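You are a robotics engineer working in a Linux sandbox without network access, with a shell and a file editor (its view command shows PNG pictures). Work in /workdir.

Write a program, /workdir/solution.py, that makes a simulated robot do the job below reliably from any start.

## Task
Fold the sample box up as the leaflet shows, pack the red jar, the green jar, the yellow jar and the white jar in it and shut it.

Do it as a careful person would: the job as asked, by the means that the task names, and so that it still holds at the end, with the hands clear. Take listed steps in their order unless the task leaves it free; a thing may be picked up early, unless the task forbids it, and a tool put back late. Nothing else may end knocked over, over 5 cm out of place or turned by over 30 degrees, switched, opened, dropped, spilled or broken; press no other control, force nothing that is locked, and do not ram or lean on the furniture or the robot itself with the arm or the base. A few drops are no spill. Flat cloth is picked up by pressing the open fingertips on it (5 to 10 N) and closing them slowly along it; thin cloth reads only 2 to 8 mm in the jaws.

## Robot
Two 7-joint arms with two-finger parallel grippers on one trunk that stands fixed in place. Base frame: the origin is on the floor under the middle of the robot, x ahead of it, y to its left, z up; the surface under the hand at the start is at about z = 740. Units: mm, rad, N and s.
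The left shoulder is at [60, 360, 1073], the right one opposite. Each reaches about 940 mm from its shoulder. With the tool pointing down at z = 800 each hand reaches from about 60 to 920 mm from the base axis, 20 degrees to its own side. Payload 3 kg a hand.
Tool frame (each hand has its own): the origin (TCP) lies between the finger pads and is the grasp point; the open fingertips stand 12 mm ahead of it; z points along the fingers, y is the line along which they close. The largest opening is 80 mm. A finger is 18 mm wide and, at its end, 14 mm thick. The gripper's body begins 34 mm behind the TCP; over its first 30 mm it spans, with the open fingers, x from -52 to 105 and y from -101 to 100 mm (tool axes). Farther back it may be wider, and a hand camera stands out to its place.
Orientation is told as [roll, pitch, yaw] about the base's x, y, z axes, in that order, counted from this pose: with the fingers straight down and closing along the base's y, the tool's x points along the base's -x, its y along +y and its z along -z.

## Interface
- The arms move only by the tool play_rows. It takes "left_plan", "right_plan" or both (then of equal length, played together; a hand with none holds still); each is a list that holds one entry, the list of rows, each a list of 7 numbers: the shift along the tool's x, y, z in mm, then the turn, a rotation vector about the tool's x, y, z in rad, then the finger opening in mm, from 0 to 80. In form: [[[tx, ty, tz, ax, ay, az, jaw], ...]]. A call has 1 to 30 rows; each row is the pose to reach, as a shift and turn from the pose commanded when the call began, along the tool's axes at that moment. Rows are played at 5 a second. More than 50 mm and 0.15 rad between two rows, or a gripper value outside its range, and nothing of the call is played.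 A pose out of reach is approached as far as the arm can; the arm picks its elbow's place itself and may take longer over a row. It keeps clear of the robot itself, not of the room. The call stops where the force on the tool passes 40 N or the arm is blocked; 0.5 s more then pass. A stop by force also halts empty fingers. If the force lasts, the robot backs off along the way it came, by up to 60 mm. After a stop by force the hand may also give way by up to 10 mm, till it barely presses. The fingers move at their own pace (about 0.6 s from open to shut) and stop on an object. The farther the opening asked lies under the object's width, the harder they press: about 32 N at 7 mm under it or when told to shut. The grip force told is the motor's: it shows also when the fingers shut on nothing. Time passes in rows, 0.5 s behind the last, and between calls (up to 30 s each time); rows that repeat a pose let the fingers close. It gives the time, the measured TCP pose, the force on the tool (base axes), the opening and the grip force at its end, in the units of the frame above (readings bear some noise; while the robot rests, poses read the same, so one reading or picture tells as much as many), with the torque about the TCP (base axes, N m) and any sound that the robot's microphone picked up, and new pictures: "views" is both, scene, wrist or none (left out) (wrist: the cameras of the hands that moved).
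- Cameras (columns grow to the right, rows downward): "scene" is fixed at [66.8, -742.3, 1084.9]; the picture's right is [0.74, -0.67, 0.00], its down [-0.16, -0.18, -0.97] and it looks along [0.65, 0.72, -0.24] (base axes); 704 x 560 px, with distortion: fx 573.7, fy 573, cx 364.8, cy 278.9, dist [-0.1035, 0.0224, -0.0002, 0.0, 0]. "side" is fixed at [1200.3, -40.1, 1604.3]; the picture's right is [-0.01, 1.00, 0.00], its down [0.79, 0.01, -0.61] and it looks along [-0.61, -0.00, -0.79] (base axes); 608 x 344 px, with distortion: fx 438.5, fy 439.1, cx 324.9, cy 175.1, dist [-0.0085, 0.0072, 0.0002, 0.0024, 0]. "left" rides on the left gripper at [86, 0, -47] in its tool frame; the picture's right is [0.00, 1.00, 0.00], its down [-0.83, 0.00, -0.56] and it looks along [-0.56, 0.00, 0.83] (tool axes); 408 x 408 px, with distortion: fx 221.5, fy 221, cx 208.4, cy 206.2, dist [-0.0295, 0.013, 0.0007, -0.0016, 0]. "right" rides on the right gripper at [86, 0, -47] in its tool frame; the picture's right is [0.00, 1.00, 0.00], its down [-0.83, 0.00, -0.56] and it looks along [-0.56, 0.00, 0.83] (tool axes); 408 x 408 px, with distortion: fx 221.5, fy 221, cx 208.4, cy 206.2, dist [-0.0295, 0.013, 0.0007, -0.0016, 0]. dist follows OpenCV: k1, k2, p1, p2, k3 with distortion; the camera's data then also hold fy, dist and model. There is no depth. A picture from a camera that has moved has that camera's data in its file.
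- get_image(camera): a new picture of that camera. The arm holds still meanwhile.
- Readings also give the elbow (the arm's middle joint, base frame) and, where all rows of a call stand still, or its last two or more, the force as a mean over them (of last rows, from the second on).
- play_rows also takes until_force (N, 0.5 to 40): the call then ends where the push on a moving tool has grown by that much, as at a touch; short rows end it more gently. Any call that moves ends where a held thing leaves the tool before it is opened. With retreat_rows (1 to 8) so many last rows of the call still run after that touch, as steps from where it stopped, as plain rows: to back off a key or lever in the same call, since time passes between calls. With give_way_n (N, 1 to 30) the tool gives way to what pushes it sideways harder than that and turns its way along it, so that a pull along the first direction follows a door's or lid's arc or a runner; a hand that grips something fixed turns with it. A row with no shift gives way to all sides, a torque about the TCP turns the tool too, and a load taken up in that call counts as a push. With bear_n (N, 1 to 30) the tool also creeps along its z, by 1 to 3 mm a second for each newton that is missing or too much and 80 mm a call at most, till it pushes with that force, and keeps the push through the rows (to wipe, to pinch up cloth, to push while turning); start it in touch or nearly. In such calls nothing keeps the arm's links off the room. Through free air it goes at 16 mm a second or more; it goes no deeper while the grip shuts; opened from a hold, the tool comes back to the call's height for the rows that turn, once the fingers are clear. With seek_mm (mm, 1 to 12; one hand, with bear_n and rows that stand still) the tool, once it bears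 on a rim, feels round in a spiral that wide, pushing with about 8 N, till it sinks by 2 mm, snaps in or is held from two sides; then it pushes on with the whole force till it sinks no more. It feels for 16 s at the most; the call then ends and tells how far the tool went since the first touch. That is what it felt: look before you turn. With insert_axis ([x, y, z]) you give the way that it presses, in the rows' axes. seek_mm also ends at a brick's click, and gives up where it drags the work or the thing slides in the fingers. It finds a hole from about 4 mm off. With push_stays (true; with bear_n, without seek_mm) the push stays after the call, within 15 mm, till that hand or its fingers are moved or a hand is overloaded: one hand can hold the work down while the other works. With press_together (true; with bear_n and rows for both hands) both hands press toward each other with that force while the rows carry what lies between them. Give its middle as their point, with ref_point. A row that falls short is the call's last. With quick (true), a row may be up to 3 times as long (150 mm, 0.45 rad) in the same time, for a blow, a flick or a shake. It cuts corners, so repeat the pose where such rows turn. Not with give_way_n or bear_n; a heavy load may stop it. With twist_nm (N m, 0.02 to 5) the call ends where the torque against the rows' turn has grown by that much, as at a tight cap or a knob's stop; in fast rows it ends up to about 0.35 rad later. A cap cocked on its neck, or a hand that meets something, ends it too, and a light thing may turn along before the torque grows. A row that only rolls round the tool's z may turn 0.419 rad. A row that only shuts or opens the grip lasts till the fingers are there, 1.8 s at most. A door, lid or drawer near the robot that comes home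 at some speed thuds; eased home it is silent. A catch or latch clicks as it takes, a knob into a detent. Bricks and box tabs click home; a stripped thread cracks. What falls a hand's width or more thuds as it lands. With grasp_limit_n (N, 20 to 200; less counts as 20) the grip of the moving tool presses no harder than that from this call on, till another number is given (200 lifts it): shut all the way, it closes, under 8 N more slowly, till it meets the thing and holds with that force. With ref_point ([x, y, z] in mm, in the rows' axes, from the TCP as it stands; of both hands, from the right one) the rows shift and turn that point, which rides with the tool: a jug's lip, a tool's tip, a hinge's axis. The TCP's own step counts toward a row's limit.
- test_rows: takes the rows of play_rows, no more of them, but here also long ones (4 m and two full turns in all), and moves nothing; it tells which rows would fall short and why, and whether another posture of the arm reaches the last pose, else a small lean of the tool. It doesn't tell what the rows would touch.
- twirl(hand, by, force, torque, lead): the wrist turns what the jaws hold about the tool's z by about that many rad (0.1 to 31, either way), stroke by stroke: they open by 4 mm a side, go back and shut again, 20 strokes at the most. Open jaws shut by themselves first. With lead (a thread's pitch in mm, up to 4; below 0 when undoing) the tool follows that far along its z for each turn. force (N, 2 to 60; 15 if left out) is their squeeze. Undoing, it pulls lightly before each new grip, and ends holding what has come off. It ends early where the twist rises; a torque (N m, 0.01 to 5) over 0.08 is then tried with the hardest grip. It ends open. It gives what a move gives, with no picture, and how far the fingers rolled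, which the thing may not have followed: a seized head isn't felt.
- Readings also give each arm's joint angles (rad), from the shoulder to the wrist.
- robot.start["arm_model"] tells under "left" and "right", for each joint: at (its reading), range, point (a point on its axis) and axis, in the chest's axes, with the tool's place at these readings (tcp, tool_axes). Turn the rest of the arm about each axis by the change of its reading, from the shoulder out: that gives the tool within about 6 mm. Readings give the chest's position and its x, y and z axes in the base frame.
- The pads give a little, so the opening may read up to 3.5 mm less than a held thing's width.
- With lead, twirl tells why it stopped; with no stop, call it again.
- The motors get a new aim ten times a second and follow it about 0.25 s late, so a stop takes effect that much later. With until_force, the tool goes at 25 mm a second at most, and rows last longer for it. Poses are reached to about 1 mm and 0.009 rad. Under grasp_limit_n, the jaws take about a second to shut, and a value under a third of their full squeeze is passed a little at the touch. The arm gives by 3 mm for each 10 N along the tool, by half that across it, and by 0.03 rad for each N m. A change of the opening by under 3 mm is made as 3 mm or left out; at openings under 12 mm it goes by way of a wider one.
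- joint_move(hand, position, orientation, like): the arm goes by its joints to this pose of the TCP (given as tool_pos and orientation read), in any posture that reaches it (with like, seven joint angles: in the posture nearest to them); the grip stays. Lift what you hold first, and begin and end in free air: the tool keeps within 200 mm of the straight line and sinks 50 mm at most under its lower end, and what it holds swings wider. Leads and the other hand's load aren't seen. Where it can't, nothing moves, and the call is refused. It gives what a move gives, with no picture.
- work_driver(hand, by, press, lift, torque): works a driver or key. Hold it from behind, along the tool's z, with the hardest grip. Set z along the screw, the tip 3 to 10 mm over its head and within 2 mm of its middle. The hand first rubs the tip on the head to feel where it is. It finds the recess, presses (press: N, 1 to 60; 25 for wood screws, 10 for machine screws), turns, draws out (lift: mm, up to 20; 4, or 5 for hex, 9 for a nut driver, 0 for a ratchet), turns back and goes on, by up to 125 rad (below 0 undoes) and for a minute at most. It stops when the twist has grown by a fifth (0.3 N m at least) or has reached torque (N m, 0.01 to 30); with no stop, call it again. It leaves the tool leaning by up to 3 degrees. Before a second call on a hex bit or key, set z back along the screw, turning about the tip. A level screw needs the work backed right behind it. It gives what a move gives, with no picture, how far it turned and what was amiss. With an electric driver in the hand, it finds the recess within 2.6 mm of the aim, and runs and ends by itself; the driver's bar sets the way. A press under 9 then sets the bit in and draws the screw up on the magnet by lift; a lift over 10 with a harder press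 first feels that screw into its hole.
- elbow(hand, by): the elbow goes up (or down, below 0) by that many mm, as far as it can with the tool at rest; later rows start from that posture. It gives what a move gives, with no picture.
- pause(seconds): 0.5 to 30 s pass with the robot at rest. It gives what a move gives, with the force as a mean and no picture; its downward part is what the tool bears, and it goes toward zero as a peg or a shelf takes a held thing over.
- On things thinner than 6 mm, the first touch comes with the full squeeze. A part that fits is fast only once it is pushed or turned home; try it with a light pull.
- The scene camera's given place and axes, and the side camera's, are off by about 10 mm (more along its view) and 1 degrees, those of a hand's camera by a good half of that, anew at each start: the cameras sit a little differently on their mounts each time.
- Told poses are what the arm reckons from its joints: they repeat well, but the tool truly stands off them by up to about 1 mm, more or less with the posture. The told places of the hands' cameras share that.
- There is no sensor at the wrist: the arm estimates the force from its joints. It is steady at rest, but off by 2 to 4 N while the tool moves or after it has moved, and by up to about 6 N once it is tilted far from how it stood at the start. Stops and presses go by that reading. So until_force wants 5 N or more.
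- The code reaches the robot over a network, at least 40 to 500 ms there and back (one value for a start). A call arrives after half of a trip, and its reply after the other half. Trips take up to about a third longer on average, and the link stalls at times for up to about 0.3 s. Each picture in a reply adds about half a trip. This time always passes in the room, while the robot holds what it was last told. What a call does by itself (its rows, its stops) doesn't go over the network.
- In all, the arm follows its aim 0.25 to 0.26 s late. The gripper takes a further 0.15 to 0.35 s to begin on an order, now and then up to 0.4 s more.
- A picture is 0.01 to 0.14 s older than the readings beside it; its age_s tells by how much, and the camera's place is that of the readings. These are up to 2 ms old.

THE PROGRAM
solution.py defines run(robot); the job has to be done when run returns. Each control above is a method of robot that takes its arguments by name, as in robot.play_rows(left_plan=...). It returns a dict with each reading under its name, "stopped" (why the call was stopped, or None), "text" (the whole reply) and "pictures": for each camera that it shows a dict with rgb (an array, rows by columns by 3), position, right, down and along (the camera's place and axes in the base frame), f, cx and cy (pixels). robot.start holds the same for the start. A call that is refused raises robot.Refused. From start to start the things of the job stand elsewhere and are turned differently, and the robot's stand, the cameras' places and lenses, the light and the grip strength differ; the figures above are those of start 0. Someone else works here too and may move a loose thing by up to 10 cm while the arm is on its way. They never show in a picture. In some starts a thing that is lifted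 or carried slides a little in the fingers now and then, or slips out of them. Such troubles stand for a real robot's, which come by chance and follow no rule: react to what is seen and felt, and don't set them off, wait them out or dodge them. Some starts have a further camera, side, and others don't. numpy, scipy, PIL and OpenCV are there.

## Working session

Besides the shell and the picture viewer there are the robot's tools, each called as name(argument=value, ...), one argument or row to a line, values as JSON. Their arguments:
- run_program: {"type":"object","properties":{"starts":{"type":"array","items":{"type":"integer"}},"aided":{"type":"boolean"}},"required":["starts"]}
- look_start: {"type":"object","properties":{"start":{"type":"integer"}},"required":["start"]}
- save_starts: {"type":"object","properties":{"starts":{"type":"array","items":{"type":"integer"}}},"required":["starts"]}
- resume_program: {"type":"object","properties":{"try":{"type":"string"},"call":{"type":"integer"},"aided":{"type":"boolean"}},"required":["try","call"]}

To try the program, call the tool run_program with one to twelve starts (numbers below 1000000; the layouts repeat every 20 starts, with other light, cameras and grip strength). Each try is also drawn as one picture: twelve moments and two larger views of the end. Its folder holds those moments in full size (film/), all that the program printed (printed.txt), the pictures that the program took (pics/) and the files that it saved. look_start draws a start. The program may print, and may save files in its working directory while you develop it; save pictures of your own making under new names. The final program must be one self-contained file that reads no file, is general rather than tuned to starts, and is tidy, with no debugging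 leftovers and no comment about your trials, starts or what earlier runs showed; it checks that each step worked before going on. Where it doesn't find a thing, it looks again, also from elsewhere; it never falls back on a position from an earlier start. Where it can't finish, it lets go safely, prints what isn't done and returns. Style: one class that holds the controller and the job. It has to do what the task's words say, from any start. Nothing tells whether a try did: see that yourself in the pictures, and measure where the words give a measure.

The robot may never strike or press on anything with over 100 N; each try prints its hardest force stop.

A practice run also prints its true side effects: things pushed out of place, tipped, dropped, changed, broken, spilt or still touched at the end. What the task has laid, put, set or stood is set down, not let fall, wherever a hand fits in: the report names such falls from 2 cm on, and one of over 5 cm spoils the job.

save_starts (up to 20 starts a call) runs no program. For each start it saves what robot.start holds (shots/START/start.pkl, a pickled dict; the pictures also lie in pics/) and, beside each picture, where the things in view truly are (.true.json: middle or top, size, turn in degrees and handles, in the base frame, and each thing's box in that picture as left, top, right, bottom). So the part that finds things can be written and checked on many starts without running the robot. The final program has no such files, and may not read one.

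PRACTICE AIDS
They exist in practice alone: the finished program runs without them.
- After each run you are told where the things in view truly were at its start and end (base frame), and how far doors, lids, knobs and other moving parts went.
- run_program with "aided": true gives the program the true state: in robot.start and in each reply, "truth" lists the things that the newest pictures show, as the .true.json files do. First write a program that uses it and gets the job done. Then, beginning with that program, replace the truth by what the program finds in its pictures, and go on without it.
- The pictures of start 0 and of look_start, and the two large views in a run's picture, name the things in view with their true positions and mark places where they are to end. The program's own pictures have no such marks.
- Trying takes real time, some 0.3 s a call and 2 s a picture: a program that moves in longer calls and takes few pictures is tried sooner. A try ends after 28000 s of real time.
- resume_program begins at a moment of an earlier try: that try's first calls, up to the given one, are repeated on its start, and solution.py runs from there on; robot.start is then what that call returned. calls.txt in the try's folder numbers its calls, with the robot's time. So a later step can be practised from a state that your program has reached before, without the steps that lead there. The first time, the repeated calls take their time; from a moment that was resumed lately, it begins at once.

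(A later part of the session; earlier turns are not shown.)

View /tmp/m.png

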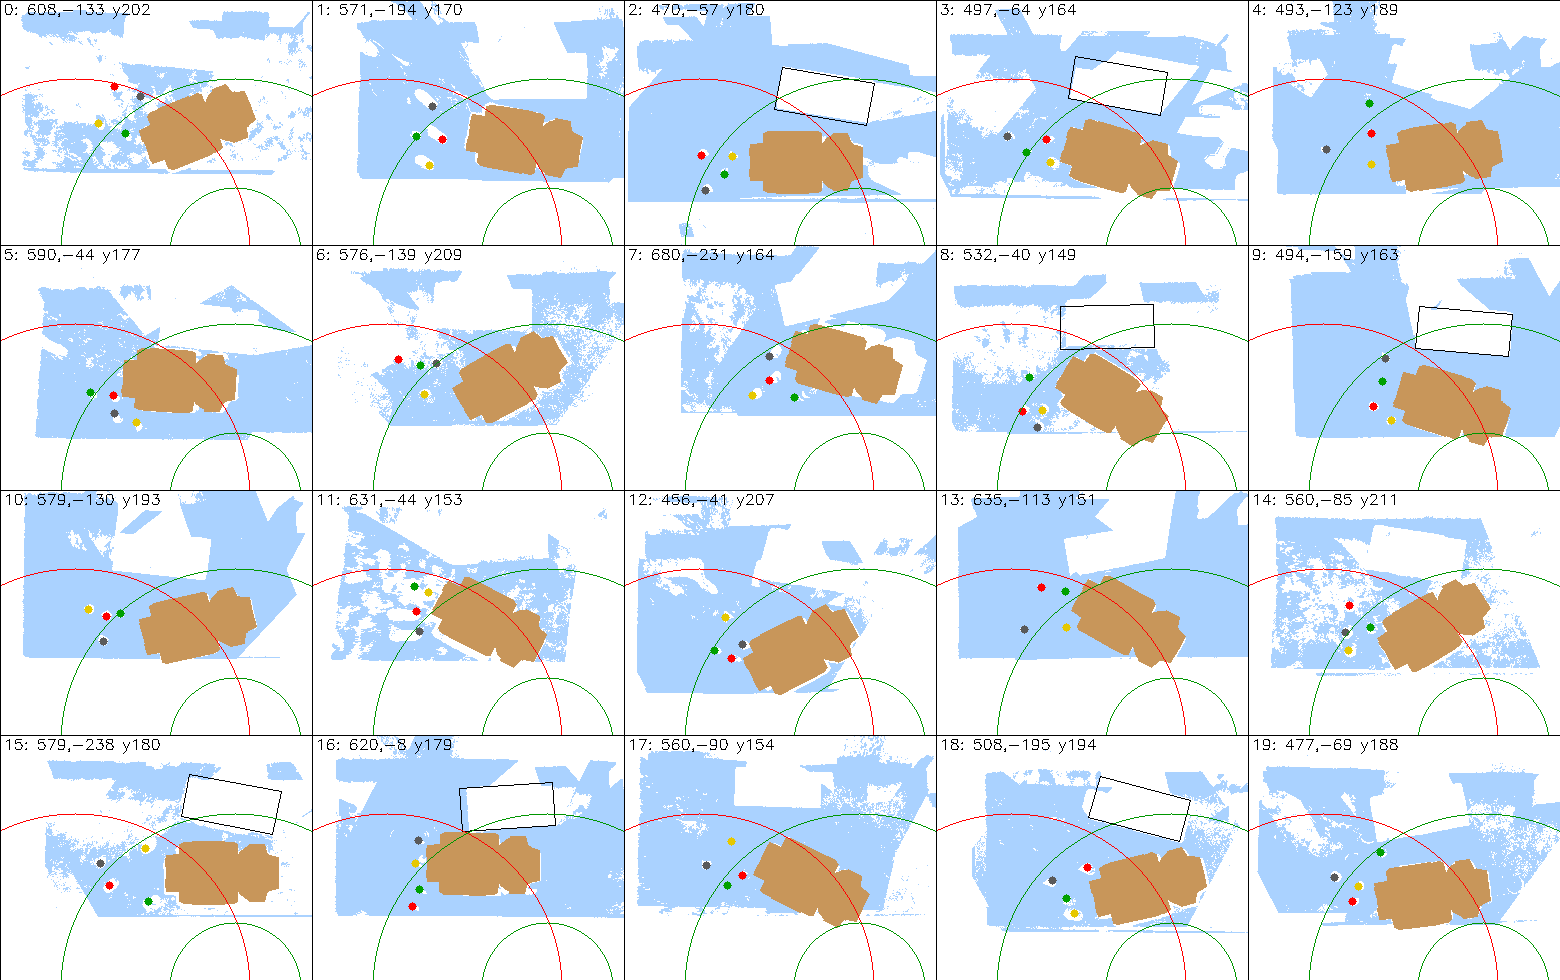

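```bash
cd /workdir; ls; ls dev; wc -l dev/*.py; cat dev/lib.py
```

```text
dev
pics
runs
shots
solution.py
start0
L
LL
arm.py
clr.py
e1.py
e10.py
e11.py
e12.py
e13.py
e14.py
e15.py
e16.py
e17.py
e18.py
e19.py
e2.py
e20.py
e21.py
e22.py
e23.py
e3.py
e4.py
e5.py
e6.py
e7.py
e8.py
e9.py
lay.py
lib.py
mont.py
vis.py
   57 dev/arm.py
   30 dev/clr.py
   25 dev/e1.py
   12 dev/e10.py
   17 dev/e11.py
   13 dev/e12.py
   19 dev/e13.py
   16 dev/e14.py
   18 dev/e15.py
   16 dev/e16.py
   31 dev/e17.py
   22 dev/e18.py
   23 dev/e19.py
   20 dev/e2.py
   20 dev/e20.py
    9 dev/e21.py
   15 dev/e22.py
    3 dev/e23.py
   22 dev/e3.py
   30 dev/e4.py
   40 dev/e5.py
   36 dev/e6.py
   14 dev/e7.py
   16 dev/e8.py
   24 dev/e9.py
   40 dev/lay.py
  416 dev/lib.py
   15 dev/mont.py
   20 dev/vis.py
 1039 total
import numpy as np, cv2, time
from scipy.spatial.transform import Rotation as Rot
np.set_printoptions(precision=1, suppress=True, linewidth=200)
R0 = np.diag([-1., 1., -1.])
def rx(d): return Rot.from_euler('x', d, degrees=True).as_matrix()
def ry(d): return Rot.from_euler('y', d, degrees=True).as_matrix()
def rz(d): return Rot.from_euler('z', d, degrees=True).as_matrix()
def log(*a):
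    open('log.txt','a').write(' '.join(map(str,a))+'\n')
def fm(v,n=1): return '('+','.join(f'{x+0:.{n}f}' for x in v)+')'
def V(*a): return np.array(a, float)
SHORT = {'left side':'Ls','right side':'Rs','left front ear':'Lfe','right front ear':'Rfe','left back ear':'Lbe','right back ear':'Rbe','front wall':'fw','wall top':'top','inner wall':'in','back wall':'bw','lid':'lid','left lid wing':'Lw','right lid wing':'Rw','lid flap':'flap'}
class Dev:
    def __init__(s, robot):
        s.r = robot; s.last = robot.start; s.cmd = {}; s.jaw = {}; s.T = {}; s.n = 0
        s.note(robot.start)
        for h in ('left', 'right'):
            s.cmd[h] = s.meas(h); s.jaw[h] = float(np.clip(s.last[h + '_gripper_width'], 0, 80))
    def note(s, r):
        s.last = {**s.last, **r}
        s.seen = set()
        if r.get('heard'): log('  HEARD',r['heard'])
        open('q.txt','a').write(' '.join(map(str,[s.n,*s.last['left_joint angles'],*s.last['right_joint angles']]))+'\n')
        for t in r.get('truth', []) or []:
            s.T[t['name']] = t; s.seen.add(t['name'])
        return r
    def meas(s, h):
        return np.array(s.last[h + '_tool_pos'], float), Rot.from_euler('xyz', s.last[h + '_orientation']).as_matrix() @ R0
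    def box(s):
        b = s.T['sample box']
        a = b['yaw']
        s.bp = V(b['centre'][0], b['centre'][1], 740); s.bR = rz(a)
        if 'sample box lid' in s.seen and 'sample box front wall' in s.seen and 'sample box back wall' in s.seen and abs(s.T['sample box back wall']['now'])<5:
            d = np.array(s.T['sample box lid']['pivot']) - np.array(s.T['sample box front wall']['pivot'])
            s.bR = rz((np.degrees(np.arctan2(d[1], d[0])) - 90 - a + 180) % 360 / 2 - 90 + a)
        return s.bp, s.bR
    def W(s, p, R=None):
        return s.bp + s.bR @ np.array(p, float) if R is None else (s.bp + s.bR @ np.array(p, float), s.bR @ R)
    def rows(s, h, way):
        p0, Rr = s.cmd[h]
        return [[*map(float, Rr.T @ (p - p0)), *map(float, Rot.from_matrix(Rr.T @ R).as_rotvec()), float(j)] for p, R, j in way]
    def go(s, left=None, right=None, step=40, turn=0.14, views='none', hold=0, **kw):
        """left/right: lists of (p,R,jaw) in base frame; same length or length 1"""
        ws = {h: (w if isinstance(w, list) else [w]) for h, w in (('left', left), ('right', right)) if w is not None}
        n = max(len(w) for w in ws.values())
        out = {h: [] for h in ws}; cur = {h: (*s.cmd[h], s.jaw[h]) for h in ws}
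        for i in range(n):
            k = 1; tg = {}
            for h, w in ws.items():
                p, R, j = w[min(i, len(w) - 1)]
                tg[h] = (np.array(p, float), R, cur[h][2] if j is None else j)
                k = max(k, int(np.ceil(np.linalg.norm(tg[h][0] - cur[h][0]) / step)), int(np.ceil(Rot.from_matrix(cur[h][1].T @ R).magnitude() / turn)))
            for h in ws:
                rv = Rot.from_matrix(cur[h][1].T @ tg[h][1]).as_rotvec()
                for m in range(1, k + 1):
                    f = m / k
                    out[h].append((cur[h][0] + f * (tg[h][0] - cur[h][0]), cur[h][1] @ Rot.from_rotvec(rv * f).as_matrix(), cur[h][2] + f * (tg[h][2] - cur[h][2])))
                cur[h] = tg[h]
        for h in ws: out[h] += [out[h][-1]] * hold
        N = len(next(iter(out.values())))
        for a in range(0, N, 30):
            prev = dict(s.cmd)
            args = {h + '_plan': [s.rows(h, out[h][a:a + 30])] for h in ws}
            r = s.note(s.r.play_rows(views=views if a + 30 >= N else 'none', **args, **kw)); s.n += 1
            for h in ws:
                p, R, j = out[h][a:a + 30][-1]
                s.cmd[h] = (p, R); s.jaw[h] = j
                if r['stopped'] and "row's line" in r['stopped']:
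                    pts = [prev[h]] + [w[:2] for w in out[h][a:a + 30]]; m = s.meas(h)[0]; best = None
                    for (pa, Ra), (pb, Rb) in zip(pts, pts[1:]):
                        f = np.clip((m - pa) @ (pb - pa) / max((pb - pa) @ (pb - pa), 1e-9), 0, 1); q = pa + f * (pb - pa)
                        if best is None or np.linalg.norm(q - m) < np.linalg.norm(best[0] - m): best = (q, Ra @ Rot.from_rotvec(f * Rot.from_matrix(Ra.T @ Rb).as_rotvec()).as_matrix())
                    s.cmd[h] = best
                elif r['stopped'] or kw.get('bear_n') or kw.get('give_way_n'): s.cmd[h] = s.meas(h)
                elif np.linalg.norm(s.meas(h)[0] - p) > 8: log('  SHORT', h, s.meas(h)[0] - p, [l[:200] for l in r['text'].split('\n') if not l.startswith(('left_','right_','t:','chest','left joints','right joints'))][:3])
            if r['stopped']:
                log('  stopped:', r['stopped'][:110])
                if 'passed its limit' in r['stopped'] or 'blocked' in r['stopped']: raise SystemExit
                break
        return r
    def pic(s, cam, name=None):
        r = s.note(s.r.get_image(camera=cam)); s.n += 1
        if name: cv2.imwrite(name + '.png', r['pictures'][cam]['rgb'][..., ::-1])
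        return r['pictures'][cam]
    def show(s, tag):
        b = s.T['sample box']
        a = ' '.join(f"{v}={s.T['sample box '+k]['now']:.0f}" for k, v in SHORT.items() if 'sample box ' + k in s.seen and abs(s.T['sample box '+k]['now'])>0.5)
        o = f"[{s.n}] {tag}: box {fm(s.bR.T @ (np.array(b['centre']) - s.bp),0)} y{b['yaw']:.0f} t{b['tilt']} | {a} |"
        if 'sample box lid' in s.seen:
            q=s.bR.T@(np.array(s.T['sample box lid']['pivot'])-np.array(b['centre']))
            if q[2]>2: o+=f' bw~{np.degrees(np.arctan2(q[2],q[1]-76.5)):.0f}'
        for h in ('left', 'right'):
            p = s.bR.T @ (s.meas(h)[0] - s.bp)
            if p[2] < 160: o += f" {h[0].upper()} {fm(p)} F{fm(s.bR.T @ np.array(s.last[h + '_wrist_force']),0)}" + (f" w{s.last[h+'_gripper_width']:.0f}" if s.last[h+'_gripper_width']>1 else '')
        log(o)
D = np.diag([1., -1., -1.])
def tip(d, P, R, off=(0,0,12), jaw=None):
    """pose that puts the tool point off at box point P"""
    p, Rw = d.W(V(*P) - R @ V(*off), R)
    return (p, Rw, jaw)
def low(R, jaw=0):
    """lowest fingertip corner in tool axes"""
    c = [V(a*9, b*(jaw/2+14), 12) for a in (-1,1) for b in (-1,1)]
    z = np.array([(R@k)[2] for k in c]); return np.mean([k for k,zz in zip(c,z) if zz < z.min()+0.3], 0)
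def hold(d, h, P, R, N=18, jaw=0, z=3):
    o = low(R, jaw)
    d.go(**{h: tip(d,(P[0],P[1],z+5),R,o,jaw)}, step=20)
    d.go(**{h: tip(d,(P[0],P[1],z-6),R,o)}, until_force=5, step=1.2)
    p,Rw = d.cmd[h]
    d.go(**{h: (p-V(0,0,1.5),Rw,jaw)}, step=0.5)
    d.go(**{h: (*d.cmd[h],jaw)}, hold=4, bear_n=N, push_stays=True, insert_axis=list(Rw.T@V(0,0,-1))); d.show('hold')
Z=V(0,0,1)
def ang(d,n): return d.T['sample box '+n]['now']
def rebox(d):
    b=d.T['sample box']; d.bp=V(b['centre'][0],b['centre'][1],740); d.bR=rz(b['yaw'])
def boxpt(d,h,o):
    p,R=d.cmd[h]; return d.bR.T@(p+R@V(*o)-d.bp)
def wait(d,s): d.note(d.r.pause(seconds=s))
def face(R,u):
    """bottom edge of the closed fingers that leads toward -u"""
    t=-(R.T@u)
    return V(9*np.sign(t[0]),0,12) if abs(t[0])>abs(t[1]) else V(0,14*np.sign(t[1]),12)
def lift_edge(d,h,E,u,L,R,top=38,pre=4.5,dwell=3):
    E=V(*E); u=V(*u); o=face(R,u); g=lambda P,**k: d.go(**{h:tip(d,P,R,o,0)},**k)
    g(E+u*8+Z*30); g(E+u*8+Z*4,step=10)
    g(E+u*8-Z*2,step=1,until_force=5); z=boxpt(d,h,o)[2]+0.7
    g(E+u*8+Z*z,step=1)
    g(E-u*8+Z*z,step=1.2,until_force=6); P=boxpt(d,h,o); d.show(f'edge {fm(P)}')
    H=P-u*L
    w=[tip(d,P-u*pre,R,o)]
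    d.go(**{h:w},step=2)
    w=[tip(d,H+(L-pre-0.06*a)*(u*np.cos(np.radians(a))+Z*np.sin(np.radians(a))),R,o) for a in np.arange(2,top+.1,3)]
    d.go(**{h:w},step=8,hold=int(dwell*5)); d.show('lifted')
    P=boxpt(d,h,o); g(P+u*22+Z*4,step=8); d.show('off')
def overfold(d,h,H,u,L,R,a0,a1,r=43,dwell=6,w_=Z):
    H=V(*H); u=V(*u); o=face(R,u); g=lambda P,**k: d.go(**{h:tip(d,P,R,o,0)},**k)
    g(H+u*(L+8)+Z*25); g(H+u*(L+8)+Z*1,step=6)
    w=[]
    for a in np.arange(a0,a1+.1,(a1-a0)/np.ceil((a1-a0)/6)):
        t=np.radians(a); e=u*np.cos(t)+Z*np.sin(t); n=u*np.sin(t)-Z*np.cos(t)
        if a<90:
            c=H+L*e+1.5*n; P=c-Z*min(c[2]-2.5,L-r)
        else: P=H+r*e+1.5*n
        w.append(tip(d,P,R,o))
    d.go(**{h:w},step=10); d.show('over'); wait(d,dwell)
    d.go(**{h:w[::-2][:6]},step=14); P=boxpt(d,h,o); g(P+u*10+Z*30); d.show('rest')
def raise2(d,h,H,u,L,R,a0,a1,dwell=4,r=43):
    H=V(*H); u=V(*u); o=face(R,u); g=lambda P,**k: d.go(**{h:tip(d,P,R,o,0)},**k)
    def pt(a):
        t=np.radians(a); e=u*np.cos(t)+Z*np.sin(t); n=u*np.sin(t)-Z*np.cos(t)
        if a<90:
            c=H+L*e+1.5*n; return c-Z*min(c[2]-2.5,np.interp(a,[10,30,90],[6,10,L-r]))
        return H+r*e+1.5*n
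    P=pt(a0); g(P+u*10+Z*40); g(P+u*10,step=8)
    w=[tip(d,pt(a),R,o) for a in np.linspace(a0,a1,int((a1-a0)/6)+2)]
    d.go(**{h:w},step=10); d.show('over'); wait(d,dwell)
    d.go(**{h:[tip(d,pt(a),R,o) for a in np.linspace(a1,0.45*a1,6)]},step=14); P=boxpt(d,h,o); g(P+u*6+Z*45); d.show('rest')
def ear(d,h,sx,sy,R,a1=150,z=30,r=42,dwell=6,lean=6):
    H=V(sx*(86.5+lean),sy*73.2,z); X=V(sx,0,0); Y=V(0,sy,0)
    def pt(a):
        t=np.radians(a); e=Y*np.cos(t)-X*np.sin(t); n=X*np.cos(t)+Y*np.sin(t); k=R.T@n
        return H+r*e+n*(1.5+9*abs(k[0])+15*abs(k[1]))
    g=lambda P,**k: d.go(**{h:tip(d,P,R,jaw=0)},**k)
    g(pt(-15)+Z*50); g(pt(-15),step=15)
    d.go(**{h:[tip(d,pt(a),R) for a in np.linspace(-5,a1,16)]},step=12); d.show('ear over'); wait(d,dwell)
    d.go(**{h:[tip(d,pt(a),R) for a in np.linspace(a1,75,7)]},step=14); g(pt(75)+Z*50); d.show('ear rest')
def off(d,h,dz=40):
    p,R=d.meas(h); d.cmd[h]=(p,R); d.go(**{h:(p+Z*dz,R,None)},step=15)
def lean(lx,ly): return Rot.from_rotvec(np.radians([-ly,lx,0])).as_matrix()
CORN=np.array([[a*9,b*14,0] for a in (-1,1) for b in (-1,1)],float)
def off(d,h,dz=40):
    p,R=d.meas(h); d.cmd[h]=(p,R); d.go(**{h:(p+Z*(dz+10),R,None)},step=15); d.cmd[h]=d.meas(h)
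def ear2(d,h,sx,sy,a1=150,r=38,dwell=6,dbg=False,R_=D):
    X=V(sx,0,0); Y=V(0,sy,0)
    def pt(a,up=0):
        t=np.radians(a); e=Y*np.cos(t)-X*np.sin(t); n=X*np.cos(t)+Y*np.sin(t)
        R=lean(sx*np.interp(a,[45,100],[17,0]),sy*np.interp(a,[-10,40],[8,16]))@R_; c=CORN@R.T
        z=np.interp(a,[30,60,100],[5,9,18])
        T=V(sx*88,sy*73.2,z+up-c[:,2].min())+r*e+n*(1.5-(c@n).min())
        return tip(d,T,R,jaw=0)
    d.go(**{h:pt(-18,70)}); d.go(**{h:pt(-18)},step=15)
    if dbg:
        for a in np.linspace(0,a1,11): d.go(**{h:[pt(a-7),pt(a)]},step=12); d.show(f'a{a:.0f}')
    else: d.go(**{h:[pt(a) for a in np.linspace(-5,a1,20)]},step=12); d.show('ear over')
    wait(d,dwell)
    d.go(**{h:[pt(a) for a in np.linspace(a1,72,7)]},step=14); d.go(**{h:pt(72,70)}); d.pic('side'); d.show('ear rest')
def pinch_side(d,h,sx,Yp,R_,ly,a0=77,zt=32):
    H=V(sx*86.5,Yp,1.5)
    def ps(a,up=0,jaw=None):
        T=lean(sx*(90-a),0); R=T@lean(0,ly)@R_
        return tip(d,H+T@V(0,0,zt-1.5)-R[:,2]*up,R,jaw=jaw)
    d.go(**{h:ps(a0,70,36)}); d.go(**{h:ps(a0,0,36)},step=15); d.go(**{h:ps(a0,0,0)},hold=5); d.show('pinched')
    d.go(**{h:[ps(a) for a in np.linspace(a0,89,5)]},hold=2); d.show('upright')
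def posture(d,h,pose):
    p,R,j=pose; s=-1 if h=='left' else 1
    w=p-R[:,2]*207
    az=np.arctan2(w[1]+s*360,w[0]-60); yaw=np.arctan2(-R[1,0],-R[0,0]); q7=(az-yaw+np.pi)%(2*np.pi)-np.pi
    r=d.note(d.r.joint_move(hand=h,position=list(map(float,p)),orientation=list(map(float,Rot.from_matrix(R@R0.T).as_euler('xyz'))),like=[float(x) for x in (s*az,0.3,0,2.0,0,0.8,s*q7)])); d.n+=1
    d.cmd[h]=(p,R); log('posture',h,fm(r[h+'_joint angles'],2),fm(d.meas(h)[0]-p),r['stopped'])
    if j is not None: d.go(**{h:(p,R,j)})
def face(R,u):
    c=[V(a*9,b*14,12) for a in(-1,1) for b in(-1,1)]
    sc=[(R@k)@(-u)*3-(R@k)[2] for k in c]
    return np.mean([k for k,x in zip(c,sc) if x>max(sc)-0.3],0)
def raise2(d,h,H,u,L,R,a0,a1,dwell=4,r=43):
    H=V(*H); u=V(*u); o=face(R,u); g=lambda P,**k: d.go(**{h:tip(d,P,R,o,0)},**k)
    zmin=2.0+(R@o)[2]-(R@low(R))[2]
    def pt(a):
        t=np.radians(a); e=u*np.cos(t)+Z*np.sin(t); n=u*np.sin(t)-Z*np.cos(t)
        if a<90:
            c=H+L*e+1.5*n; return c-Z*min(c[2]-zmin,np.interp(a,[10,30,90],[6,10,L-r]))
        return H+r*e+1.5*n
    P=pt(a0); g(P+u*10+Z*40); g(P+u*10,step=8)
    w=[tip(d,pt(a),R,o) for a in np.linspace(a0,a1,int((a1-a0)/6)+2)]
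    d.go(**{h:w},step=10); d.show('over'); wait(d,dwell)
    d.go(**{h:[tip(d,pt(a),R,o) for a in np.linspace(a1,0.45*a1,6)]},step=14); P=boxpt(d,h,o); g(P+u*6+Z*45); d.show('rest')
def sound(r):
    if r.get('heard'): log('  HEARD',r['heard'])
def sound0(r):
    t=[l for l in r['text'].split('\n') if any(k in l for k in('sound','click','hear','thud','microph'))]
    k=[x for x in r if x not in ('stopped','text','t','pictures','truth') and not x.startswith(('left_','right_','chest'))]
    if t or k: log('  SOUND',t,k)
def raise3(d,h,H,u,L,R,a1,a0=15,dwell=6,r=32):
    H=V(*H); u=V(*u); o=face(R,u); g=lambda P,**k: d.go(**{h:tip(d,P,R,o,0)},**k)
    z=2.0+(R@o)[2]-(R@low(R))[2]
    P=H+u*(L+6); P[2]=z
    g(P+Z*40); g(P,step=8)
    res=g(P-u*14,step=1.2,until_force=5); Q=boxpt(d,h,o); d.show(f'touch {fm(Q)}')
    if res['stopped']: H=Q-u*(L*np.cos(np.radians(a0))); H[2]=1.5
    dz=1.5+L*np.sin(np.radians(a0))-z
    def pt(a):
        t=np.radians(a); e=u*np.cos(t)+Z*np.sin(t); n=u*np.sin(t)-Z*np.cos(t)
        if a<90: return H+(L-np.interp(a,[40,80],[2.5,0]))*e+np.interp(a,[40,80],[0,1.5])*n-Z*np.interp(a,[a0,30,90],[dz,max(dz,12),L-r])
        return H+r*e+1.5*n
    w=[tip(d,pt(a),R,o) for a in np.linspace(a0,a1,int((a1-a0)/6)+2)]
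    d.go(**{h:w},step=10); d.show('over'); wait(d,dwell)
    d.go(**{h:[tip(d,pt(a),R,o) for a in np.linspace(a1,0.45*a1,6)]},step=14); P=boxpt(d,h,o); g(P+u*6+Z*45); d.show('rest')
def pack(d,name,X,Y):
    c=V(*d.T[name]['centre']); R=d.bR@rz(-90)@D; p=V(c[0],c[1],740+22)
    d.go(left=[(d.cmd['left'][0],d.cmd['left'][1],62),(p+Z*90,R,62),(p,R,62)],step=30)
    r=d.go(left=(p,R,0),hold=3); f0=d.note(d.r.pause(seconds=0.5))['left_wrist_force']; log(name,r['left_gripper_width'],r['left_gripper_force'])
    d.go(left=(p+Z*90,R,0),step=30); f1=d.note(d.r.pause(seconds=0.5))['left_wrist_force']; log(f0,f1)
    q=d.W((X,Y,25)); Rb=d.bR@rz(90)@D; 
    d.go(left=[(q+Z*90,R,0),(q+Z*8,R,0)],step=30)
    d.go(left=(q-Z*4,R,0),step=1.2,until_force=5); d.show('set')
    p=d.cmd['left'][0]; d.go(left=(p,R,47),hold=3); d.go(left=(p+Z*90,R,47),step=30)
RRc=rz(90)@D
def on(d,P,n,l,jaw=70):
    R=lean(0,l)@RRc; c=np.array([R@V(a,0,0) for a in(-9,9)])
    return tip(d,P-c[(c@n).argmax()],R,jaw=jaw)
def flapover(d,a0,a1):
    Hf=V(0,272.5,1.5)
    pf=lambda a: on(d,Hf+rx(a)@V(0,33,-1.5),rx(a)@Z,np.interp(a,[140,170],[20,15]),0)
    p=pf(a0-20); d.go(right=[(p[0]+Z*60,p[1],0),p])
    d.go(right=[pf(a) for a in np.linspace(a0-15,a1,18)],step=10); d.show('f'); wait(d,7)
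    d.go(right=[pf(a) for a in range(160,79,-10)],step=10); p=pf(80); d.go(right=(p[0]+Z*60,p[1],0)); d.pic('side'); d.show('rest')
def wingover(d,sx,a0,a1,r=32):
    R=lean(0,20)@RRc; u=V(sx,0,0); o=face(R,u); H=V(sx*82,243,1.5)
    def pt(a,up=0):
        t=np.radians(a); return tip(d,H+r*(u*np.cos(t)+Z*np.sin(t))+1.5*(u*np.sin(t)-Z*np.cos(t))+Z*up,R,o,0)
    d.go(right=[pt(a0-25,50),pt(a0-25)]); d.go(right=[pt(a) for a in np.linspace(a0-20,a1,16)],step=10); d.show('over'); wait(d,7)
    d.go(right=[pt(a) for a in np.linspace(a1,70,8)]+[pt(70,50)],step=12); d.show('rest')
def lidlift(d):
    RL=lean(0,-38)@rz(-90)@D
    d.go(left=[tip(d,(0,-90,110),rz(-90)@D,jaw=70),tip(d,(0,-73,90),RL,low(RL,70),70)])
    hold(d,'left',(0,-73),RL,N=20,jaw=70,z=56)
    posture(d,'right',tip(d,(0,300,110),D,jaw=0)); d.pic('side')
    lift_edge(d,'right',(0,274,0),(0,1,0),197.5,D,top=40,pre=2.5)
    d.pic('side'); d.show('lifted')
def lidup(d):
    B=V(0,76.5,1.5)
    def p1(a,r=175): return on(d,B+rx(a)@V(0,r,-1.5),rx(a)@Z,45)
    posture(d,'right',on(d,V(0,310,150),Z,20))
    d.go(right=[on(d,V(0,300,15),Z,15),on(d,V(0,278,15),Z,15)]); d.pic('side'); d.show('behind')
    def p0(a): return on(d,B+rx(a)@V(0,196,0)+V(0,-np.interp(a,[12,40],[6,16]),-24),Z,np.interp(a,[12,40],[15,40]))
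    d.go(right=[p0(a) for a in range(12,46,4)],step=10); d.pic('side'); d.show('a44')
    d.go(right=[p1(a) for a in (49,56,63,70,77,82,86,90)],step=15); d.pic('side'); d.show('a90')
    d.go(right=[p2(d,a) for a in (6,12,18,24)],step=15); d.pic('side'); d.show('b24')
def p2(d,b): return on(d,V(0,76.5,54.5)+rx(90+b)@V(0,np.interp(b,[0,50],[122,100]),-1.5),rx(90+b)@Z,np.interp(b,[0,70],[45,30]))
def touch(d,h,R,o,P,u,dist,jaw=0,N=6):
    """creep along u until a push is felt twice at the same place"""
    end=V(*P)+V(*u)*dist; last=None
    for i in range(5):
        r=d.go(**{h:tip(d,end,R,o,jaw)},step=1.2,until_force=N); Q=boxpt(d,h,o)
        if not r['stopped']: return None
        if last is not None and np.linalg.norm(Q-last)<1.5: return last
        last=Q
        if np.linalg.norm(np.array(r[h+'_wrist_force'])@(d.bR@V(*u)))>N: return Q
    return last
def raise3(d,h,H,u,L,R,a1,a0=15,dwell=7,r=32):
    H=V(*H); u=V(*u); o=face(R,u); g=lambda P,**k: d.go(**{h:tip(d,P,R,o,0)},**k)
    z=2.0+(R@o)[2]-(R@low(R))[2]
    P=H+u*(L+6); P[2]=z
    g(P+Z*40); g(P,step=8)
    Q=touch(d,h,R,o,P,-u,14); d.show(f'touch {Q}')
    if Q is not None: H=Q-u*(L*np.cos(np.radians(a0))); H[2]=1.5
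    dz=1.5+L*np.sin(np.radians(a0))-z
    def pt(a):
        t=np.radians(a); e=u*np.cos(t)+Z*np.sin(t); n=u*np.sin(t)-Z*np.cos(t)
        if a<90: return H+(L-np.interp(a,[40,80],[2.5,0]))*e+np.interp(a,[40,80],[0,1.5])*n-Z*np.interp(a,[a0,30,90],[dz,max(dz,12),L-r])
        return H+r*e+1.5*n
    w=[tip(d,pt(a),R,o) for a in np.linspace(a0,a1,int((a1-a0)/6)+2)]
    d.go(**{h:w},step=10); d.show('over'); wait(d,dwell)
    d.go(**{h:[tip(d,pt(a),R,o) for a in np.linspace(a1,0.45*a1,6)]},step=14); P=boxpt(d,h,o); g(P+u*6+Z*45); d.show('rest')
def wait(d,s): d.note(d.r.pause(seconds=s)); d.n+=1
def pinchlift(d,f0):
    RL=lean(0,-45)@rz(-90)@D; B=V(0,76.5,1.5)
    d.go(left=[tip(d,(0,-90,110),rz(-90)@D,jaw=70),tip(d,(0,-73,90),RL,low(RL,70),70)])
    hold(d,'left',(0,-73),RL,N=20,jaw=70,z=56)
    def ps(a,up=0,jaw=None):
        l=min(10,0.4*a); R=rx(a+l+f0-90)@D
        return tip(d,B+rx(a)@V(0,53,0)+rx(a+l)@V(0,143,0)+rx(a+l+f0)@V(0,22,0)-R[:,2]*up,R,jaw=jaw)
    posture(d,'right',ps(0,90,40)); d.go(right=ps(0,0,40),step=20); d.go(right=ps(0,0,0),hold=3); d.show('pinch')
    d.go(right=[ps(a) for a in range(4,45,4)],step=20); d.pic('side'); d.show('lift')
    wait(d,5)
    d.go(right=[ps(a) for a in (38,30,22)],step=20); d.go(right=ps(22,0,50),hold=2); d.go(right=ps(22,50,50)); d.pic('side'); d.show('released')
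def fing(d,P,n,lam,jaw):
    """front finger's tip against the plane through P with outward normal n"""
    R=lean(0,lam)@D; c=[V(0,jaw/2+k,12) for k in (0,14)]
    o=min(c,key=lambda k:(R@k)@n); mid=(c[0]+c[1])/2
    return tip(d,P+n*((R@(mid-o))@n),R,mid,jaw)
def cup(d,th,back=0):
    t=np.radians(th); lam=th+np.degrees(np.arcsin((1.5-1.8*np.sin(t)+10.5*np.cos(t))/80))
    return tip(d,(0,78.3+back,44),lean(0,lam)@D,(0,-40,12),80)
def lidup(d):
    B=V(0,76.5,1.5); H=V(0,76.5,54.5)
    def p0(a,out=0,up=0):
        R=lean(0,np.interp(a,[15,40],[20,45]))@D
        return tip(d,B+rx(a)@V(0,196,0)+V(0,out-3,up)+R[:,2]*18,R,(0,14,12),0)
    p,R=d.cmd['right']; d.go(right=[(p+d.bR@V(0,70,10),R,0),p0(14,16,90),p0(14,16)]); d.pic('side'); d.show('behind')
    d.go(right=[p0(a,-np.interp(a,[14,30],[0,4])) for a in range(14,50,4)],step=10); d.pic('side'); d.show('a46')
    d.go(right=[fing(d,B+rx(a)@V(0,172,-1.5),-rx(a)@Z,np.interp(a,[50,90],[45,55]),np.interp(a,[50,90],[0,80])) for a in range(52,91,6)],step=15); d.pic('side'); d.show('a90')
    d.go(right=[fing(d,H+rx(180-t)@V(0,np.interp(t,[55,90],[86,119]),-1.5),-rx(180-t)@Z,np.interp(t,[55,90],[61,55]),80) for t in (90,84,78,72,66,60)],step=15); d.pic('side'); d.show('t60')
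    for T in ((55,50,45),(40,35,30)):
        r=d.go(right=[cup(d,t) for t in T],step=5,until_force=12); d.pic('side'); d.show(f't{T[-1]}')
DH=[(0,0,0),(0,0,-90),(0,316,90),(82.5,0,90),(-82.5,384,-90),(0,0,90),(88,0,90)]
LO=np.array([-2.86,-1.73,-2.86,-3.037,-2.86,0.017,-2.86]); HI=np.array([2.86,1.73,2.86,-0.105,2.86,3.717,2.86])
def panda(h,q):
    q=np.array(q,float); s=-1 if h=='left' else 1
    return np.array([s*q[0],q[1],s*q[2],-q[3],s*q[4],np.pi-q[5],s*q[6]+np.pi/4])
def told(h,p):
    s=-1 if h=='left' else 1
    return np.array([s*p[0],p[1],s*p[2],-p[3],s*p[4],np.pi-p[5],s*(p[6]-np.pi/4)])
def fk(h,p):
    T=np.eye(4); T[:3,3]=(60,360 if h=='left' else -360,1073); out=[]
    for (a,d,al),t in zip(DH,p):
        ca,sa,c,s=np.cos(np.radians(al)),np.sin(np.radians(al)),np.cos(t),np.sin(t)
        T=T@np.array([[c,-s,0,a],[s*ca,c*ca,-sa,-d*sa],[s*sa,c*sa,ca,d*ca],[0,0,0,1]]); out.append(T)
    E=np.eye(4); E[:3,:3]=Rot.from_euler('z',135,degrees=True).as_matrix(); E[2,3]=207
    out.append(T@E); return out
def ik6(h,P,R,q3,p0,it=40):
    p=np.array(p0,float); p[2]=q3; idx=[0,1,3,4,5,6]
    for i in range(it):
        F=fk(h,p); T=F[-1]; e=np.r_[(P-T[:3,3])/300,Rot.from_matrix(R@T[:3,:3].T).as_rotvec()]
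        n=np.linalg.norm(e)
        if n<1e-4: break
        J=np.array([np.r_[np.cross(F[k][:3,2],T[:3,3]-F[k][:3,3])/300,F[k][:3,2]] for k in idx]).T
        p[idx]+=J.T@np.linalg.solve(J@J.T+2e-3*np.eye(6),e*min(1,0.5/n)); p=np.clip(p,LO,HI)
    return p,n*300
def solve(h,p,R):
    w=p-R[:,2]*207; az=np.arctan2(w[1]-(360 if h=='left' else -360),w[0]-60); best=None
    for q5 in (0,-1.4,1.4):
        for q7 in (-1.5,0.8,2.4):
            q,e=ik6(h,p,R,0,[az,0.4,0,-2.2,q5,2.3,q7],it=25)
            c=e*10+abs(q[4])+abs(q[0]-az)+0.3*abs(q[6]-0.8)
            if best is None or c<best[0]: best=(c,q,e)
            if e<0.1 and abs(q[4])<2.2 and abs(q[0]-az)<0.8: return q,e
    return best[1:]
def posture(d,h,pose):
    p,R,j=pose; q,e=solve(h,p,R)
    r=d.note(d.r.joint_move(hand=h,position=list(map(float,p)),orientation=list(map(float,Rot.from_matrix(R@R0.T).as_euler('xyz'))),like=list(map(float,told(h,q))))); d.n+=1
    d.cmd[h]=(p,R); log('posture',h,fm(q,2),f'{e:.1f}',fm(panda(h,r[h+'_joint angles']),2),fm(d.meas(h)[0]-p),r['stopped'])
    if j is not None: d.go(**{h:(p,R,j)})
RH=lean(0,-70)@rz(90)@D
def pinchlift(d,f0,A=64):
    B=V(0,76.5,1.5)
    p,R=d.cmd['left']; d.go(left=(d.W((0,-150,270)),R,None))
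    posture(d,'left',tip(d,(0,-150,260),RH,low(RH,70),70)); d.go(left=tip(d,(0,-70,100),RH,low(RH,70),70))
    hold(d,'left',(0,-70),RH,N=18,jaw=70,z=56)
    def ps(a,up=0,jaw=None):
        l=min(11,0.4*a); R=rx(a+l+f0-90)@D
        return tip(d,B+rx(a)@V(0,53,0)+rx(a+l)@V(0,143,0)+rx(a+l+f0)@V(0,22,0)-R[:,2]*up,R,jaw=jaw)
    posture(d,'right',ps(0,90,40)); d.go(right=ps(0,0,40),step=20); d.go(right=ps(0,0,0),hold=3); d.show('pinch')
    d.go(right=[ps(a) for a in range(4,A+1,4)],step=20); d.pic('side'); d.show('lift')
    wait(d,5)
    def pr(a,up=0,jaw=None):
        R=rx(a+f0-90)@D
        return tip(d,B+rx(a)@V(0,196,0)+rx(a+f0)@V(0,22,0)-R[:,2]*up,R,jaw=jaw)
    d.go(right=[ps(A-8),ps(A-16),pr(A-14),pr(A-22),pr(A-30)],step=20); d.go(right=pr(A-30,0,50),hold=2); d.go(right=pr(A-30,50,50)); d.pic('side'); d.show('released')
def lidup(d):
    B=V(0,76.5,1.5); H=V(0,76.5,54.5)
    p0=lambda a,r=180,lam=48,j=0: fing(d,B+rx(a)@V(0,r,-1.5),-rx(a)@Z,lam,j)
    p,R=d.cmd['right']; d.go(right=[(p+d.bR@V(0,80,0),R,0),p0(30,250),p0(22,215),p0(22)]); d.pic('side'); d.show('behind')
    d.go(right=[p0(a,np.interp(a,[40,90],[180,172]),np.interp(a,[50,90],[48,55]),np.interp(a,[50,90],[0,80])) for a in np.linspace(26,90,13)],step=15); d.pic('side'); d.show('a90')
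    d.go(right=[fing(d,H+rx(180-t)@V(0,np.interp(t,[55,90],[86,119]),-1.5),-rx(180-t)@Z,np.interp(t,[55,90],[61,55]),80) for t in (90,84,78,72,66,60)],step=15); d.pic('side'); d.show('t60')
    for T in ((55,50,45),(40,36,32)):
        r=d.go(right=[cup(d,t) for t in T],step=5,until_force=12); d.pic('side'); d.show(f't{T[-1]}')
def tuckpose(d,th,psi,rc=26,jaw=70):
    K=V(0,76.5,54.5)+rx(180-th)@V(0,143,0); e=rx(180+psi)@V(0,1,0); n=-rx(180+psi)@Z
    c=np.array([RH@V(a,0,0) for a in(-9,9)])
    return tip(d,K+e*rc+n*(1.5-(c@n).min()),RH,jaw=jaw)
def tuck(d):
    p,R=d.meas('left'); d.cmd['left']=(p,R); d.go(left=[(p+d.bR@V(0,-5,12),R,None),(p+d.bR@V(0,-45,20),R,None)],step=10); d.cmd['left']=d.meas('left')
    d.go(right=[cup(d,t) for t in (28,24)],step=5); d.pic('side'); d.pic('left'); d.show('t24')
    p,R,j=tuckpose(d,24,36); d.go(left=[(p+d.bR@V(0,-25,0),R,j),(p,R,j)],step=10)
    for P in ((42,48,54,60,66),(72,78,82,86)):
        d.go(left=[tuckpose(d,24,a) for a in P],step=5); d.pic('side'); d.show(f'psi{P[-1]}')
    d.pic('left')
    T=(22,20,18,16.5,15.5)
    d.go(left=[tuckpose(d,t,np.interp(t,[15.5,24],[88,86])) for t in T],right=[cup(d,t) for t in T],step=3); d.pic('side'); d.show('in')
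    p,R=d.cmd['left']; d.go(left=[(p+d.bR@V(0,-12,2),R,None),(p+d.bR@V(0,-60,30),R,None)],step=6); d.pic('side'); d.pic('left'); d.show('L off')
    for T in ((12,8,5),(2,0,-1)):
        r=d.go(right=[cup(d,t) for t in T],step=2,until_force=20); d.pic('side'); d.show(f't{T[-1]}')
    wait(d,5)
    p,R=d.cmd['right']; d.go(right=[(p+d.bR@V(0,3,3),R,None),(p+d.bR@V(0,10,60),R,None)],step=4); d.pic('side'); d.show('R off')
    wait(d,20); d.pic('side'); d.pic('left'); d.show('later')
```

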